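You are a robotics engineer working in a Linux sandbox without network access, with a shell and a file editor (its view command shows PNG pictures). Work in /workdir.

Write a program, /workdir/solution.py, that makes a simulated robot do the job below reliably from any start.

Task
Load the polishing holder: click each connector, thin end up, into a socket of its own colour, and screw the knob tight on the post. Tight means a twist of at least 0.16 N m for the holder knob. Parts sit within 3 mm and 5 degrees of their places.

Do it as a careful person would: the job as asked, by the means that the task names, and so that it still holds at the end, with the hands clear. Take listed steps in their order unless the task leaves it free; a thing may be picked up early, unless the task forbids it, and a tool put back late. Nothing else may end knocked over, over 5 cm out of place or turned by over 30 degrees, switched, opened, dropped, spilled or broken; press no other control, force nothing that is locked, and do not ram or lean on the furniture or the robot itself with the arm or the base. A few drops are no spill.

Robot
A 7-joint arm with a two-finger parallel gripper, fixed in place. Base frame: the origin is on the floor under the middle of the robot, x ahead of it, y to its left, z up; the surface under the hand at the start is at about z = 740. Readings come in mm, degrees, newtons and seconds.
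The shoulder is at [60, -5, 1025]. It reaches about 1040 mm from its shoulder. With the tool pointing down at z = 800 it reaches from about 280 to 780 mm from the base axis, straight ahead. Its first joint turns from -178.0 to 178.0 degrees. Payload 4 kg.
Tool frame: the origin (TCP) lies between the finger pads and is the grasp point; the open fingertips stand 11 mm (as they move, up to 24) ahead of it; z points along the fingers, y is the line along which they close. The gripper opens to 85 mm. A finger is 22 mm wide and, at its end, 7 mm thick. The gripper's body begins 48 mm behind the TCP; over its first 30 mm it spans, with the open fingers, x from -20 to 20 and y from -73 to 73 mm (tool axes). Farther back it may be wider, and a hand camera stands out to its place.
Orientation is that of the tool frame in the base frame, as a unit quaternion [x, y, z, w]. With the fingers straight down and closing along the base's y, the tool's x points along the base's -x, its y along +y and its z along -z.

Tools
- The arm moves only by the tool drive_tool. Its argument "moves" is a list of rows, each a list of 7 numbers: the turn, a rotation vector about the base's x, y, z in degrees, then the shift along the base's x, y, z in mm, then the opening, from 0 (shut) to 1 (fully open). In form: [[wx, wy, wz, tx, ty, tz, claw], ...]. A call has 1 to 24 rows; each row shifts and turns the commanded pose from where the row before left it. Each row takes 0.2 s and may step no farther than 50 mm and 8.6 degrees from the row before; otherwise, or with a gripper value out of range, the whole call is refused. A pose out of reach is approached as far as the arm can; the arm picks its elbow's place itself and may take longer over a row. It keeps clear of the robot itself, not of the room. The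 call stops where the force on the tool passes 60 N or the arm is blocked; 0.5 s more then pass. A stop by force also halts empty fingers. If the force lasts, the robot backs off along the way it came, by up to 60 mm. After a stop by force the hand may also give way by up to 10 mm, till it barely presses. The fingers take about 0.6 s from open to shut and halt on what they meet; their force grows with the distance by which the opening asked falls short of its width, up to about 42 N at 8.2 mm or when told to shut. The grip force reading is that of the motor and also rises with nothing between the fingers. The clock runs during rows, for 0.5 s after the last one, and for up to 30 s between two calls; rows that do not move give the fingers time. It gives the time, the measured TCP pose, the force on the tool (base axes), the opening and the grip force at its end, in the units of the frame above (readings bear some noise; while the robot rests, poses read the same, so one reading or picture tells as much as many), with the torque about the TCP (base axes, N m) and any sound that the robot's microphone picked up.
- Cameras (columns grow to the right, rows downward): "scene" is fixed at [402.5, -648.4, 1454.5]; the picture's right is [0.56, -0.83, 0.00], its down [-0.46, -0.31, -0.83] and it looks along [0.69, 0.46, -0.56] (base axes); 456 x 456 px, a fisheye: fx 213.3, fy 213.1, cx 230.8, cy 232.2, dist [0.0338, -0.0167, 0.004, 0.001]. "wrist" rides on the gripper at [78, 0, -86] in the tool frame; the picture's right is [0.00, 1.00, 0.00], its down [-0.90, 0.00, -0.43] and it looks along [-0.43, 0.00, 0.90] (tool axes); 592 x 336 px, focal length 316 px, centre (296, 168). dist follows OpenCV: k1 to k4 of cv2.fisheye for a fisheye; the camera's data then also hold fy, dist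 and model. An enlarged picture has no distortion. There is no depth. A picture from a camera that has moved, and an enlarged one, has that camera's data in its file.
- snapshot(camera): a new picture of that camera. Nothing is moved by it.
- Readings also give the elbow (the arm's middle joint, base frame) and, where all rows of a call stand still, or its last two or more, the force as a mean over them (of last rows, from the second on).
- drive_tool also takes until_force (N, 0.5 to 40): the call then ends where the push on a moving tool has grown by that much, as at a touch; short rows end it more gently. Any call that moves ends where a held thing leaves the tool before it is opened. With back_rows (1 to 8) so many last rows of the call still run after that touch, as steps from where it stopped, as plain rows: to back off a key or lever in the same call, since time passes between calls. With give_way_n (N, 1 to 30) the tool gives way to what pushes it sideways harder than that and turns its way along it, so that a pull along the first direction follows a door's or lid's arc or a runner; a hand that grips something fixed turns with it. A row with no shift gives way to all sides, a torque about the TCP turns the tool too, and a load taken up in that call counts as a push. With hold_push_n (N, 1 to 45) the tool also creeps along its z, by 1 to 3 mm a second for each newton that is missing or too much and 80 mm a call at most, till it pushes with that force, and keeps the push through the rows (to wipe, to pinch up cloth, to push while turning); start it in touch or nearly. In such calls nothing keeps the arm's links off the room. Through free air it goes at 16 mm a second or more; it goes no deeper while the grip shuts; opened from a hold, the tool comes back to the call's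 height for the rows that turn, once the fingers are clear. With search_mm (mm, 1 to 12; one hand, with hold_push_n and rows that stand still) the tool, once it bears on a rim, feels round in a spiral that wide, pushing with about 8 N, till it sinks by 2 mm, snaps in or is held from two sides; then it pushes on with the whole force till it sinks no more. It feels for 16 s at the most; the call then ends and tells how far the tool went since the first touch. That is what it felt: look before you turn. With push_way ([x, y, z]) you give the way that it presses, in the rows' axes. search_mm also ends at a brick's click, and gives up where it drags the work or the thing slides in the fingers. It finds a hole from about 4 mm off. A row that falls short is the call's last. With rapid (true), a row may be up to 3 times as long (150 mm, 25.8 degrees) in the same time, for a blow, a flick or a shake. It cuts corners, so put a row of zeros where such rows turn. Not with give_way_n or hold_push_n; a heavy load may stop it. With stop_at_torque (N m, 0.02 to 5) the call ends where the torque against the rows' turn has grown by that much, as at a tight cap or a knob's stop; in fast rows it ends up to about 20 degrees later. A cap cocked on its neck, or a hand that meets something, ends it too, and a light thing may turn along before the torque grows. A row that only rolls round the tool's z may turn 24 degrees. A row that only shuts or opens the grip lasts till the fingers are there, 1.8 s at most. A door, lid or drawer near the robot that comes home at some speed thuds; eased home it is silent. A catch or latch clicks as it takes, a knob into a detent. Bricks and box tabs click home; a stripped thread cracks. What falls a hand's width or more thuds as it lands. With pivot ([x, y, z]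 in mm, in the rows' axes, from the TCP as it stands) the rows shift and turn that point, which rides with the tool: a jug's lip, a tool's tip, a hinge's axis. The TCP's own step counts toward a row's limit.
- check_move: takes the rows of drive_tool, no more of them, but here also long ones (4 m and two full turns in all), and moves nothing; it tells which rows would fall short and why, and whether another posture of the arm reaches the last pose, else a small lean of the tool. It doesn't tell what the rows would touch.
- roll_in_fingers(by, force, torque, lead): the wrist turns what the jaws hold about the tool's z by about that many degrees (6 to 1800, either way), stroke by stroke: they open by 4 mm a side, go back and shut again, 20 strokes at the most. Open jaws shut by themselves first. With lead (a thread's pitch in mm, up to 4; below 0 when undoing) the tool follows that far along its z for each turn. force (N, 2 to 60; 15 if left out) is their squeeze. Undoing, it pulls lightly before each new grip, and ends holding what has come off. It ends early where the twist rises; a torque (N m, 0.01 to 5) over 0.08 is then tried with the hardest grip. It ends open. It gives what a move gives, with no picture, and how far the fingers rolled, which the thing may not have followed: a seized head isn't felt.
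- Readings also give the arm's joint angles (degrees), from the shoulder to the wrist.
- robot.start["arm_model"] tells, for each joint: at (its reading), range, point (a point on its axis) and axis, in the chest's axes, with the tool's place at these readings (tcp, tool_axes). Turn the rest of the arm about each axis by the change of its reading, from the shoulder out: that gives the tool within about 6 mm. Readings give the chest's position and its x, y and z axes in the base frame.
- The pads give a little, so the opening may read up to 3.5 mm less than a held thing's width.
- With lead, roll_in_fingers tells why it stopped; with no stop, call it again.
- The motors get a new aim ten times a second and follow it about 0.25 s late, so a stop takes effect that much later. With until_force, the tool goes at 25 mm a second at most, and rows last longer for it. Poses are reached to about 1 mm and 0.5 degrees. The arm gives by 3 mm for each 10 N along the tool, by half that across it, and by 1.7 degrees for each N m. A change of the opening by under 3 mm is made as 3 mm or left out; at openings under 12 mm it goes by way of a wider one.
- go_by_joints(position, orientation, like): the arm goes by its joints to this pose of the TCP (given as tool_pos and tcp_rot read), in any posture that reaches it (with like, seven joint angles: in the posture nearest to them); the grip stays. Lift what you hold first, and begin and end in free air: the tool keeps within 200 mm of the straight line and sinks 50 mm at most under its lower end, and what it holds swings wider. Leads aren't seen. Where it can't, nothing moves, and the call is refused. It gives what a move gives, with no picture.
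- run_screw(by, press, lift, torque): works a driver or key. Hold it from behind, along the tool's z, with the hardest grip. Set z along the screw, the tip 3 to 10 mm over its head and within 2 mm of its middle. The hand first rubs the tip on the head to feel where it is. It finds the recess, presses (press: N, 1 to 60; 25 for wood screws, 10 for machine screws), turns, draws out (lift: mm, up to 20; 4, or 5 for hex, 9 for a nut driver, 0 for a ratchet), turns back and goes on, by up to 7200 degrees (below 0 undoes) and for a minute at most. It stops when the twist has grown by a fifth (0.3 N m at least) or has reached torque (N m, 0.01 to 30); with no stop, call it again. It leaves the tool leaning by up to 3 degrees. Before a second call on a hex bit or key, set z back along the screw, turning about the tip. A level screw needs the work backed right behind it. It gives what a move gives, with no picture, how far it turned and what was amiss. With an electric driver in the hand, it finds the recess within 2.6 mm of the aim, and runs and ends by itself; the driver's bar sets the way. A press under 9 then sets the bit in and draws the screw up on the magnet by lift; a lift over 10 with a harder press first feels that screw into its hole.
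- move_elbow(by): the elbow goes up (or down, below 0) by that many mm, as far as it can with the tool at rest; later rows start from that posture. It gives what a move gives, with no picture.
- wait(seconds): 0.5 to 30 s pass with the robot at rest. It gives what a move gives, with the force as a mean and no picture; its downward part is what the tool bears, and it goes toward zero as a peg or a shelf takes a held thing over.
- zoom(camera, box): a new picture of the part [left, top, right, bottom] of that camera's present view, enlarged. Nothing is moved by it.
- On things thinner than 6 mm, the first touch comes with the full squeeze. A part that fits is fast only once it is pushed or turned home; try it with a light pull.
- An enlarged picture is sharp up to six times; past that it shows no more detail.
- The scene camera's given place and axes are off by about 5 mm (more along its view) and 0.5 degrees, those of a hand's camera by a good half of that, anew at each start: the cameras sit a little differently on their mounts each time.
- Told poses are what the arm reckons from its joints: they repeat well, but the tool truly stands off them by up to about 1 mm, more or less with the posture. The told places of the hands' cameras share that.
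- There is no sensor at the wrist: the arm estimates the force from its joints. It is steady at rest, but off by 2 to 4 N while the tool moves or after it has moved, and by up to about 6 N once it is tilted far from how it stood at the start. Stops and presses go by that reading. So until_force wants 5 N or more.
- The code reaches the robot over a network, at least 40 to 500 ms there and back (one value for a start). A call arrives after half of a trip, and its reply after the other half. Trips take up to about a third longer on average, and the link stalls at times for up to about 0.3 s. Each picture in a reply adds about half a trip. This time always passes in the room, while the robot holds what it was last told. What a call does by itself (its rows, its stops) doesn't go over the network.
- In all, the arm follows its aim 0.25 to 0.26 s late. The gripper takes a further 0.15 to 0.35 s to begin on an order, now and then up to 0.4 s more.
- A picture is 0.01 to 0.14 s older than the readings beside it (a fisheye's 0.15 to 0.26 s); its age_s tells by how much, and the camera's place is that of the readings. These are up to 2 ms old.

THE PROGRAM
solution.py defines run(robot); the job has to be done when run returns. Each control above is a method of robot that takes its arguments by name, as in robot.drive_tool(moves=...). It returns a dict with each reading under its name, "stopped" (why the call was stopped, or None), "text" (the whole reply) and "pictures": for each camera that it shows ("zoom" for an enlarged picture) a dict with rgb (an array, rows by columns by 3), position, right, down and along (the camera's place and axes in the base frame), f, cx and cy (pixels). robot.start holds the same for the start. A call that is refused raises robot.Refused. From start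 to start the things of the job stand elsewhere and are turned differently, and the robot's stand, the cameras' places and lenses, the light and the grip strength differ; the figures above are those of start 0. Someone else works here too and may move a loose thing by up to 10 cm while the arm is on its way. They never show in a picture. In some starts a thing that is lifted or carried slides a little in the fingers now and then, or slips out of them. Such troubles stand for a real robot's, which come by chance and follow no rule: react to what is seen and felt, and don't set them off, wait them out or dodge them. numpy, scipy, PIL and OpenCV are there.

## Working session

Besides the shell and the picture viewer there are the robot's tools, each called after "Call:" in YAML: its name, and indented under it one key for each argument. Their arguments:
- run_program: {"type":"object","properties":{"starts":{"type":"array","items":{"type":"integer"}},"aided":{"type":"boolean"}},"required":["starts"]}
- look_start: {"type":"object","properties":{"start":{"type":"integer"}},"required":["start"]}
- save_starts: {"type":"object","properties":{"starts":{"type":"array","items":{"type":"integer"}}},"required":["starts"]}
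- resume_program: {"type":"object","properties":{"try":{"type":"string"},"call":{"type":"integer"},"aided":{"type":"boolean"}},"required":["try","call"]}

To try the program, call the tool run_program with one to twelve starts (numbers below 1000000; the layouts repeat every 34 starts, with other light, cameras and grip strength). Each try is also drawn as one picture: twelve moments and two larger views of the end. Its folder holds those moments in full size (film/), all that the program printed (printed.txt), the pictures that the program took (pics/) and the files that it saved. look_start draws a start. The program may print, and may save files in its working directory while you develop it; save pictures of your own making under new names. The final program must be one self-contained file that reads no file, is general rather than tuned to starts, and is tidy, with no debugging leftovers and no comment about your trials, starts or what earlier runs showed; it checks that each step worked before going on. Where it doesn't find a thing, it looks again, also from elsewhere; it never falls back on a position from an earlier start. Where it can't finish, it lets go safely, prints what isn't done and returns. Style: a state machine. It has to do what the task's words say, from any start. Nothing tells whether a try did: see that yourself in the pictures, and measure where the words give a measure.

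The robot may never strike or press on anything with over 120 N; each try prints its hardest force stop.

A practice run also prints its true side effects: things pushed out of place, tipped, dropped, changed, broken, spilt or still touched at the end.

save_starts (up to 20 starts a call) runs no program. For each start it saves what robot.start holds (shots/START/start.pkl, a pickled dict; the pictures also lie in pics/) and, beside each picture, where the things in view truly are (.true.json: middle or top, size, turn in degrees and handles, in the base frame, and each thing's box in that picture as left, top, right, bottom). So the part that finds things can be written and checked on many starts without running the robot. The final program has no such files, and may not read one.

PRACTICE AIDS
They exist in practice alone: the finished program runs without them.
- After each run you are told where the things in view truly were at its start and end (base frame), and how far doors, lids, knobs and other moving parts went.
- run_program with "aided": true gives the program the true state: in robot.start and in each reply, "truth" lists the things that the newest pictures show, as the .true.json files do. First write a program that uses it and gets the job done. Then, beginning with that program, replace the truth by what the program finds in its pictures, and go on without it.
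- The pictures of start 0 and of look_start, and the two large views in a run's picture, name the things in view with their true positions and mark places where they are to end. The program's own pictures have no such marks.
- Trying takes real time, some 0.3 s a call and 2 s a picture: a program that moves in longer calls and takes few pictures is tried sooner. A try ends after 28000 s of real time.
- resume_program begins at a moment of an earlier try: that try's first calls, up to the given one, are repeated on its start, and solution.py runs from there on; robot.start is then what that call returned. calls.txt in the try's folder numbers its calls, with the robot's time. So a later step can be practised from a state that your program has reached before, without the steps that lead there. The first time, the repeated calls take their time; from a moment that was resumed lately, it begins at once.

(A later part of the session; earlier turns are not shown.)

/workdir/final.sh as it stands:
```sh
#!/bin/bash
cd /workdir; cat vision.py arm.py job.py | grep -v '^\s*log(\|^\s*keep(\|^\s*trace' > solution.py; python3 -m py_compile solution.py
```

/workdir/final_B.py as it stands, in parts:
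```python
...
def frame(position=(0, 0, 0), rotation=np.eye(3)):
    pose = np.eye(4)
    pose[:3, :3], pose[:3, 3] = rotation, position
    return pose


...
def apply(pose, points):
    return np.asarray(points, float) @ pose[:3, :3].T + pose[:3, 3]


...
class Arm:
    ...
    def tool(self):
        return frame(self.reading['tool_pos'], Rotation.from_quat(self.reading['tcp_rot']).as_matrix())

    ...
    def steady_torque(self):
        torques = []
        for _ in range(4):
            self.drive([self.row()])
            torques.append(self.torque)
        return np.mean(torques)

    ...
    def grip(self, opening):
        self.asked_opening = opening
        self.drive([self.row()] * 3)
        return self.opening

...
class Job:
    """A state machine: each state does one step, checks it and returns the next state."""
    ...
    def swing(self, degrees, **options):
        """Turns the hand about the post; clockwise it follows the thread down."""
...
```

View /workdir/v/m.png

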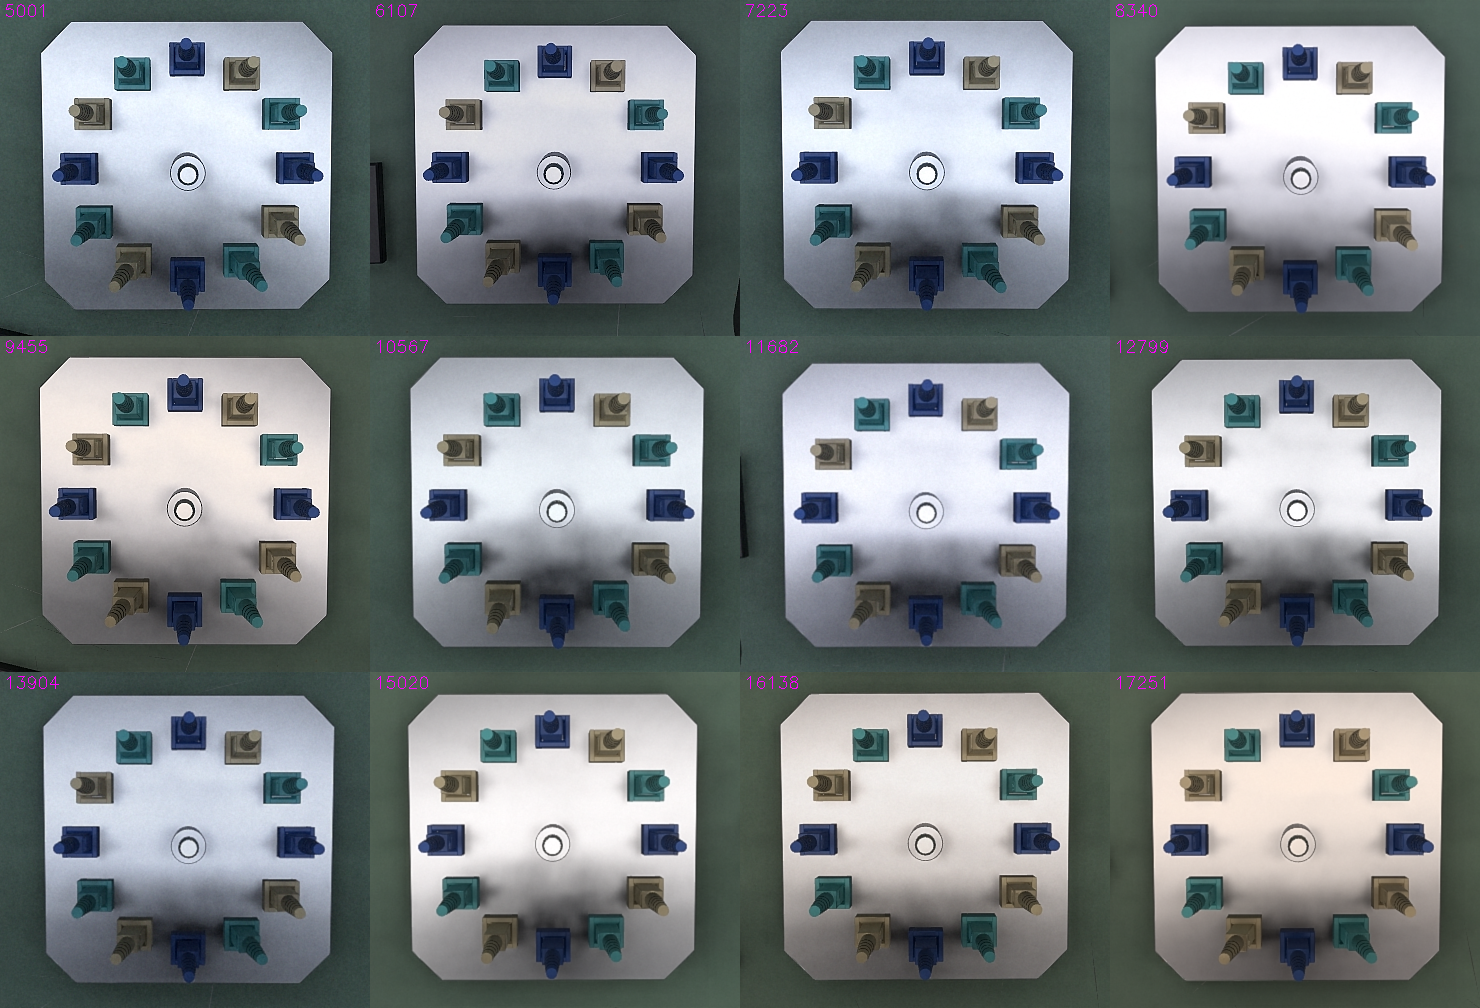

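```bash
cd /workdir && tail -8 runs/035_start10567/calls.txt | tr '\n' ';'; echo; tail -4 runs/035_start16138/calls.txt | tr '\n' ';'; cat > check.py <<'E'
# practice only: measures the twist that moves the knob at the end of a try
class _R:
    def __init__(s, r):
        s.r = r; s.start = dict(r.wait(seconds=0.5)); snap = r.snapshot(camera='wrist'); s.start['pictures'] = snap['pictures']; s.start.update({'arm_model': {'point': [0, [63.8, -3.8, 0]]}, 'chest position': [0, 0, 1025]})
    def __getattr__(s, k): return getattr(s.r, k)
def run(robot):
    job = Job(_R(robot)); arm = job.arm
    job.holder = frame((*apply(arm.tool, (0, 0, 12))[:2], 758))
    print(arm.tool[:3, 3], arm.opening)
    for way in (-1, 1):
        arm.grip(42); arm.grip(0); rest = arm.steady_torque(); out = []
        for k in range(3 if way < 0 else 10):
            job.swing(way * (0.5 if way < 0 else 1.0)); out.append(round(float(arm.steady_torque() - rest), 2))
        print('tighter' if way < 0 else 'looser', out)
E
cat final_B.py check.py > solution.py
```

```text
500 978.9 s drive_tool;501 980.5 s drive_tool;502 981.4 s drive_tool;503 982.3 s drive_tool;504 983.2 s drive_tool;505 984.1 s drive_tool;506 985.5 s drive_tool;507 987.0 s drive_tool;
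416 748.8 s drive_tool;417 749.7 s drive_tool;418 751.2 s drive_tool;419 752.7 s drive_tool;
```

Call:
resume_program:
  try: "runs/035_start10567"
  call: 505

```text
start 10567: the program ran to its end; ended at 1061 s after 79 calls; force stops 0; side effects: ph knob is still touched; picture: runs/036_start10567/film.png
truly, at the start (base frame, mm): polishing holder middle [697.0, 98.0, 772.0], turned -95.0 degrees; blue connector middle [582.0, 276.0, 772.0], turned -94.0 degrees; beige connector middle [637.0, -68.0, 772.0], turned -126.0 degrees; teal connector middle [592.0, 404.0, 772.0], turned -94.0 degrees; blue connector middle [600.0, -120.0, 772.0], turned -126.0 degrees; beige connector middle [589.0, 372.0, 772.0], turned -94.0 degrees; teal connector middle [580.0, 244.0, 772.0], turned -94.0 degrees; blue connector middle [562.0, -172.0, 772.0], turned -126.0 degrees; beige connector middle [587.0, 340.0, 772.0], turned -94.0 degrees; teal connector middle [618.0, -94.0, 772.0], turned -126.0 degrees; blue connector middle [585.0, 308.0, 772.0], turned -94.0 degrees; beige connector middle [581.0, -146.0, 772.0], turned -126.0 degrees; teal connector middle [656.0, -42.0, 772.0], turned -126.0 degrees; holder knob middle [738.0, -58.0, 754.0], turned 143.0 degrees; connector rack middle [609.0, -107.0, 748.0], turned -126.0 degrees
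truly, at the end (base frame, mm): polishing holder middle [697.0, 98.0, 772.0], turned -95.0 degrees; blue connector middle [693.0, 50.0, 783.0], turned -95.0 degrees; beige connector middle [724.0, 137.0, 782.0], turned -94.0 degrees; teal connector middle [653.0, 77.0, 783.0], turned -95.0 degrees; blue connector middle [700.0, 146.0, 783.0], turned 85.0 degrees; beige connector middle [657.0, 125.0, 783.0], turned -95.0 degrees; teal connector middle [676.0, 141.0, 783.0], turned -95.0 degrees; blue connector middle [744.0, 94.0, 783.0], turned -95.0 degrees; beige connector middle [669.0, 58.0, 783.0], turned -95.0 degrees; teal connector middle [740.0, 118.0, 783.0], turned -95.0 degrees; blue connector middle [649.0, 102.0, 783.0], turned -95.0 degrees; beige connector middle [736.0, 70.0, 783.0], turned -95.0 degrees; holder knob middle [697.0, 98.0, 808.0], turned 102.0 degrees; leaflet middle [916.0, 60.0, 873.0], turned -81.0 degrees; connector rack middle [607.0, -106.0, 748.0], turned -126.0 degrees; connector rack middle [583.0, 323.0, 748.0], turned -94.0 degrees
[697.6  98.3 832.8] 42.0
tighter [0.24, 0.44, 0.43]
looser [-0.23, -0.27, -0.34, -0.4, -0.41, -0.44, -0.33, -0.27, -0.36, -0.29]
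```

Call:
resume_program:
  try: "runs/035_start16138"
  call: 417

```text
start 16138: the program ran to its end; ended at 828 s after 79 calls; force stops 0; side effects: ph knob is still touched; picture: runs/037_start16138/film.png
truly, at the start (base frame, mm): polishing holder middle [737.0, 22.0, 772.0], turned -90.0 degrees; blue connector middle [678.0, 172.0, 772.0], turned -67.0 degrees; beige connector middle [703.0, -160.0, 772.0], turned -90.0 degrees; teal connector middle [628.0, 290.0, 772.0], turned -67.0 degrees; beige connector middle [640.0, 260.0, 772.0], turned -67.0 degrees; teal connector middle [691.0, 143.0, 772.0], turned -67.0 degrees; blue connector middle [703.0, -288.0, 772.0], turned -90.0 degrees; beige connector middle [653.0, 231.0, 772.0], turned -67.0 degrees; teal connector middle [703.0, -192.0, 772.0], turned -90.0 degrees; blue connector middle [666.0, 201.0, 772.0], turned -67.0 degrees; beige connector middle [703.0, -256.0, 772.0], turned -90.0 degrees; teal connector middle [703.0, -128.0, 772.0], turned -90.0 degrees; holder knob middle [857.0, -188.0, 754.0], turned -98.0 degrees
truly, at the end (base frame, mm): polishing holder middle [736.0, 22.0, 772.0], turned -90.0 degrees; blue connector middle [784.0, 22.0, 783.0], turned -90.0 degrees; beige connector middle [695.0, 46.0, 783.0], turned -90.0 degrees; teal connector middle [760.0, -19.0, 783.0], turned -90.0 degrees; blue connector middle [688.0, 22.0, 783.0], turned -90.0 degrees; beige connector middle [760.0, 64.0, 783.0], turned -90.0 degrees; teal connector middle [778.0, 46.0, 783.0], turned -90.0 degrees; blue connector middle [736.0, -26.0, 783.0], turned -90.0 degrees; beige connector middle [778.0, -2.0, 783.0], turned -90.0 degrees; teal connector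 middle [712.0, 64.0, 783.0], turned -90.0 degrees; blue connector middle [736.0, 70.0, 783.0], turned -90.0 degrees; beige connector middle [712.0, -19.0, 783.0], turned -90.0 degrees; holder knob middle [736.0, 22.0, 808.0], turned -14.0 degrees; connector rack middle [657.0, 215.0, 748.0], turned -67.0 degrees; connector rack middle [700.0, -208.0, 748.0], turned -90.0 degrees; leaflet middle [1048.0, -13.0, 873.0], turned -92.0 degrees
[736.1  22.  832.7] 42.5
tighter [0.23, 0.45, 0.36]
looser [-0.31, -0.32, -0.27, -0.17, -0.14, -0.23, -0.2, -0.22, -0.23, -0.18]
```

```bash
cd /workdir && ./final.sh && cmp solution.py final_B.py && md5sum solution.py
```

```text
9252e88e79d37693fb24abe227fc0ae1  solution.py
```

Call:
run_program:
  starts: [204011,351234,777001,918273]

```text
start 204011: the program ran to its end; ended at 873 s after 434 calls; force stops 0; side effects: none; picture: runs/038_start204011/film.png
truly, at the start (base frame, mm): polishing holder middle [659.0, 72.0, 772.0], turned -86.0 degrees; blue connector middle [700.0, 234.0, 772.0], turned -75.0 degrees; beige connector middle [530.0, -40.0, 772.0], turned -109.0 degrees; teal connector middle [667.0, 358.0, 772.0], turned -75.0 degrees; blue connector middle [510.0, -101.0, 772.0], turned -109.0 degrees; beige connector middle [675.0, 327.0, 772.0], turned -75.0 degrees; teal connector middle [708.0, 204.0, 772.0], turned -75.0 degrees; blue connector middle [489.0, -161.0, 772.0], turned -109.0 degrees; beige connector middle [683.0, 296.0, 772.0], turned -75.0 degrees; teal connector middle [520.0, -70.0, 772.0], turned -109.0 degrees; blue connector middle [692.0, 265.0, 772.0], turned -75.0 degrees; beige connector middle [499.0, -131.0, 772.0], turned -109.0 degrees; teal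 connector middle [541.0, -10.0, 772.0], turned -109.0 degrees; holder knob middle [647.0, -159.0, 754.0], turned 111.0 degrees
truly, at the end (base frame, mm): polishing holder middle [658.0, 72.0, 772.0], turned -86.0 degrees; blue connector middle [706.0, 75.0, 783.0], turned -85.0 degrees; beige connector middle [615.0, 93.0, 783.0], turned -86.0 degrees; teal connector middle [685.0, 32.0, 783.0], turned -85.0 degrees; blue connector middle [611.0, 68.0, 783.0], turned -86.0 degrees; beige connector middle [679.0, 115.0, 783.0], turned -86.0 degrees; teal connector middle [698.0, 99.0, 782.0], turned -85.0 degrees; blue connector middle [662.0, 24.0, 783.0], turned -86.0 degrees; beige connector middle [702.0, 51.0, 782.0], turned -86.0 degrees; teal connector middle [631.0, 112.0, 783.0], turned -85.0 degrees; blue connector middle [655.0, 120.0, 783.0], turned -85.0 degrees; beige connector middle [637.0, 29.0, 783.0], turned -86.0 degrees; teal connector middle [619.0, 45.0, 783.0], turned -86.0 degrees; holder knob middle [658.0, 72.0, 808.0], turned -169.0 degrees; leaflet middle [895.0, 100.0, 873.0], turned -98.0 degrees; connector rack middle [685.0, 280.0, 748.0], turned -75.0 degrees
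Done: all connectors are clicked in and the knob is tight.

start 351234: the program ran to its end; ended at 667 s after 385 calls; force stops 0; side effects: none; picture: runs/038_start351234/film.png
truly, at the start (base frame, mm): polishing holder middle [684.0, 111.0, 772.0], turned -111.0 degrees; beige connector middle [657.0, -93.0, 772.0], turned -108.0 degrees; blue connector middle [637.0, -153.0, 772.0], turned -108.0 degrees; blue connector middle [617.0, -214.0, 772.0], turned -108.0 degrees; teal connector middle [647.0, -123.0, 772.0], turned -108.0 degrees; beige connector middle [627.0, -184.0, 772.0], turned -108.0 degrees; teal connector middle [667.0, -62.0, 772.0], turned -108.0 degrees; holder knob middle [446.0, -23.0, 754.0], turned 176.0 degrees; connector rack middle [642.0, -138.0, 748.0], turned -108.0 degrees; rubber strip middle [570.0, -415.0, 744.0], turned -88.0 degrees; brass ring bar middle [625.0, -420.0, 744.0], turned -94.0 degrees; clamp bar middle [680.0, -420.0, 744.0], turned -87.0 degrees
truly, at the end (base frame, mm): polishing holder middle [684.0, 111.0, 772.0], turned -111.0 degrees; blue connector middle [666.0, 66.0, 783.0], turned -111.0 degrees; beige connector middle [721.0, 141.0, 783.0], turned -111.0 degrees; teal connector middle [636.0, 103.0, 783.0], turned -111.0 degrees; blue connector middle [701.0, 155.0, 783.0], turned -111.0 degrees; beige connector middle [654.0, 148.0, 783.0], turned -111.0 degrees; teal connector middle [677.0, 158.0, 783.0], turned -111.0 degrees; blue connector middle [729.0, 93.0, 783.0], turned -111.0 degrees; beige connector middle [646.0, 81.0, 783.0], turned -111.0 degrees; teal connector middle [731.0, 118.0, 783.0], turned -111.0 degrees; blue connector middle [639.0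, 128.0, 783.0], turned -111.0 degrees; beige connector middle [714.0, 73.0, 782.0], turned -111.0 degrees; teal connector middle [691.0, 63.0, 783.0], turned -111.0 degrees; holder knob middle [684.0, 111.0, 808.0], turned -118.0 degrees; leaflet middle [940.0, 134.0, 873.0], turned -87.0 degrees; connector rack middle [560.0, 316.0, 748.0], turned -106.0 degrees
Done: all connectors are clicked in and the knob is tight.

start 777001: the program ran to its end; ended at 793 s after 381 calls; force stops 0; side effects: none; picture: runs/038_start777001/film.png
truly, at the start (base frame, mm): polishing holder middle [578.0, 117.0, 772.0], turned -103.0 degrees; blue connector middle [491.0, 293.0, 772.0], turned -80.0 degrees; beige connector middle [515.0, -63.0, 772.0], turned -67.0 degrees; teal connector middle [469.0, 419.0, 772.0], turned -80.0 degrees; blue connector middle [540.0, -122.0, 772.0], turned -67.0 degrees; beige connector middle [474.0, 387.0, 772.0], turned -80.0 degrees; teal connector middle [496.0, 261.0, 772.0], turned -80.0 degrees; blue connector middle [564.0, -181.0, 772.0], turned -67.0 degrees; beige connector middle [480.0, 356.0, 772.0], turned -80.0 degrees; teal connector middle [527.0, -93.0, 772.0], turned -67.0 degrees; blue connector middle [485.0, 324.0, 772.0], turned -80.0 degrees; beige connector middle [552.0, -152.0, 772.0], turned -67.0 degrees; teal connector middle [503.0, -34.0, 772.0], turned -67.0 degrees; holder knob middle [671.0, -113.0, 754.0], turned -70.0 degrees; connector rack middle [533.0, -108.0, 748.0], turned -67.0 degrees; rubber strip middle [470.0, -415.0, 744.0], turned -88.0 degrees
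truly, at the end (base frame, mm): polishing holder middle [578.0, 117.0, 772.0], turned -104.0 degrees; blue connector middle [567.0, 71.0, 782.0], turned -103.0 degrees; beige connector middle [611.0, 152.0, 783.0], turned -104.0 degrees; teal connector middle [532.0, 104.0, 783.0], turned -103.0 degrees; blue connector middle [589.0, 164.0, 783.0], turned -104.0 degrees; beige connector middle [543.0, 150.0, 782.0], turned -103.0 degrees; teal connector middle [565.0, 163.0, 783.0], turned -103.0 degrees; blue connector middle [625.0, 106.0, 783.0], turned -104.0 degrees; beige connector middle [545.0, 82.0, 782.0], turned -104.0 degrees; teal connector middle [624.0, 131.0, 783.0], turned -104.0 degrees; blue connector middle [532.0, 128.0, 783.0], turned -104.0 degrees; beige connector middle [613.0, 84.0, 783.0], turned -104.0 degrees; teal connector middle [592.0, 71.0, 783.0], turned -104.0 degrees; holder knob middle [578.0, 117.0, 808.0], turned 11.0 degrees; leaflet middle [830.0, 202.0, 873.0], turned -96.0 degrees; connector rack middle [531.0, -107.0, 748.0], turned -67.0 degrees
Done: all connectors are clicked in and the knob is tight.

start 918273: the program ran to its end; ended at 752 s after 414 calls; force stops 0; side effects: none; picture: runs/038_start918273/film.png
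truly, at the start (base frame, mm): polishing holder middle [639.0, 122.0, 772.0], turned -83.0 degrees; blue connector middle [667.0, 311.0, 772.0], turned -84.0 degrees; beige connector middle [577.0, -79.0, 772.0], turned -78.0 degrees; teal connector middle [655.0, 438.0, 772.0], turned -84.0 degrees; blue connector middle [591.0, -141.0, 772.0], turned -78.0 degrees; beige connector middle [658.0, 406.0, 772.0], turned -84.0 degrees; teal connector middle [671.0, 279.0, 772.0], turned -84.0 degrees; blue connector middle [604.0, -204.0, 772.0], turned -78.0 degrees; teal connector middle [584.0, -110.0, 772.0], turned -78.0 degrees; blue connector middle [664.0, 343.0, 772.0], turned -84.0 degrees; beige connector middle [597.0, -173.0, 772.0], turned -78.0 degrees; teal connector middle [570.0, -48.0, 772.0], turned -78.0 degrees; holder knob middle [707.0, -32.0, 754.0], turned -31.0 degrees; connector rack middle [663.0, 358.0, 748.0], turned -84.0 degrees; leaflet middle [856.0, 181.0, 873.0], turned -90.0 degrees; connector rack middle [587.0, -126.0, 748.0], turned -78.0 degrees
truly, at the end (base frame, mm): polishing holder middle [639.0, 122.0, 772.0], turned -84.0 degrees; blue connector middle [686.0, 127.0, 783.0], turned -84.0 degrees; beige connector middle [595.0, 141.0, 783.0], turned -84.0 degrees; teal connector middle [667.0, 83.0, 783.0], turned -84.0 degrees; blue connector middle [591.0, 116.0, 783.0], turned -84.0 degrees; beige connector middle [658.0, 166.0, 783.0], turned -84.0 degrees; teal connector middle [677.0, 150.0, 783.0], turned -84.0 degrees; blue connector middle [644.0, 74.0, 783.0], turned -84.0 degrees; beige connector middle [683.0, 103.0, 783.0], turned -84.0 degrees; teal connector middle [610.0, 160.0, 782.0], turned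 -84.0 degrees; blue connector middle [633.0, 169.0, 783.0], turned -84.0 degrees; beige connector middle [620.0, 78.0, 783.0], turned -83.0 degrees; teal connector middle [600.0, 93.0, 783.0], turned -84.0 degrees; holder knob middle [639.0, 122.0, 808.0], turned 27.0 degrees; leaflet middle [856.0, 181.0, 873.0], turned -90.0 degrees; connector rack middle [660.0, 357.0, 748.0], turned -85.0 degrees
Done: all connectors are clicked in and the knob is tight.
```

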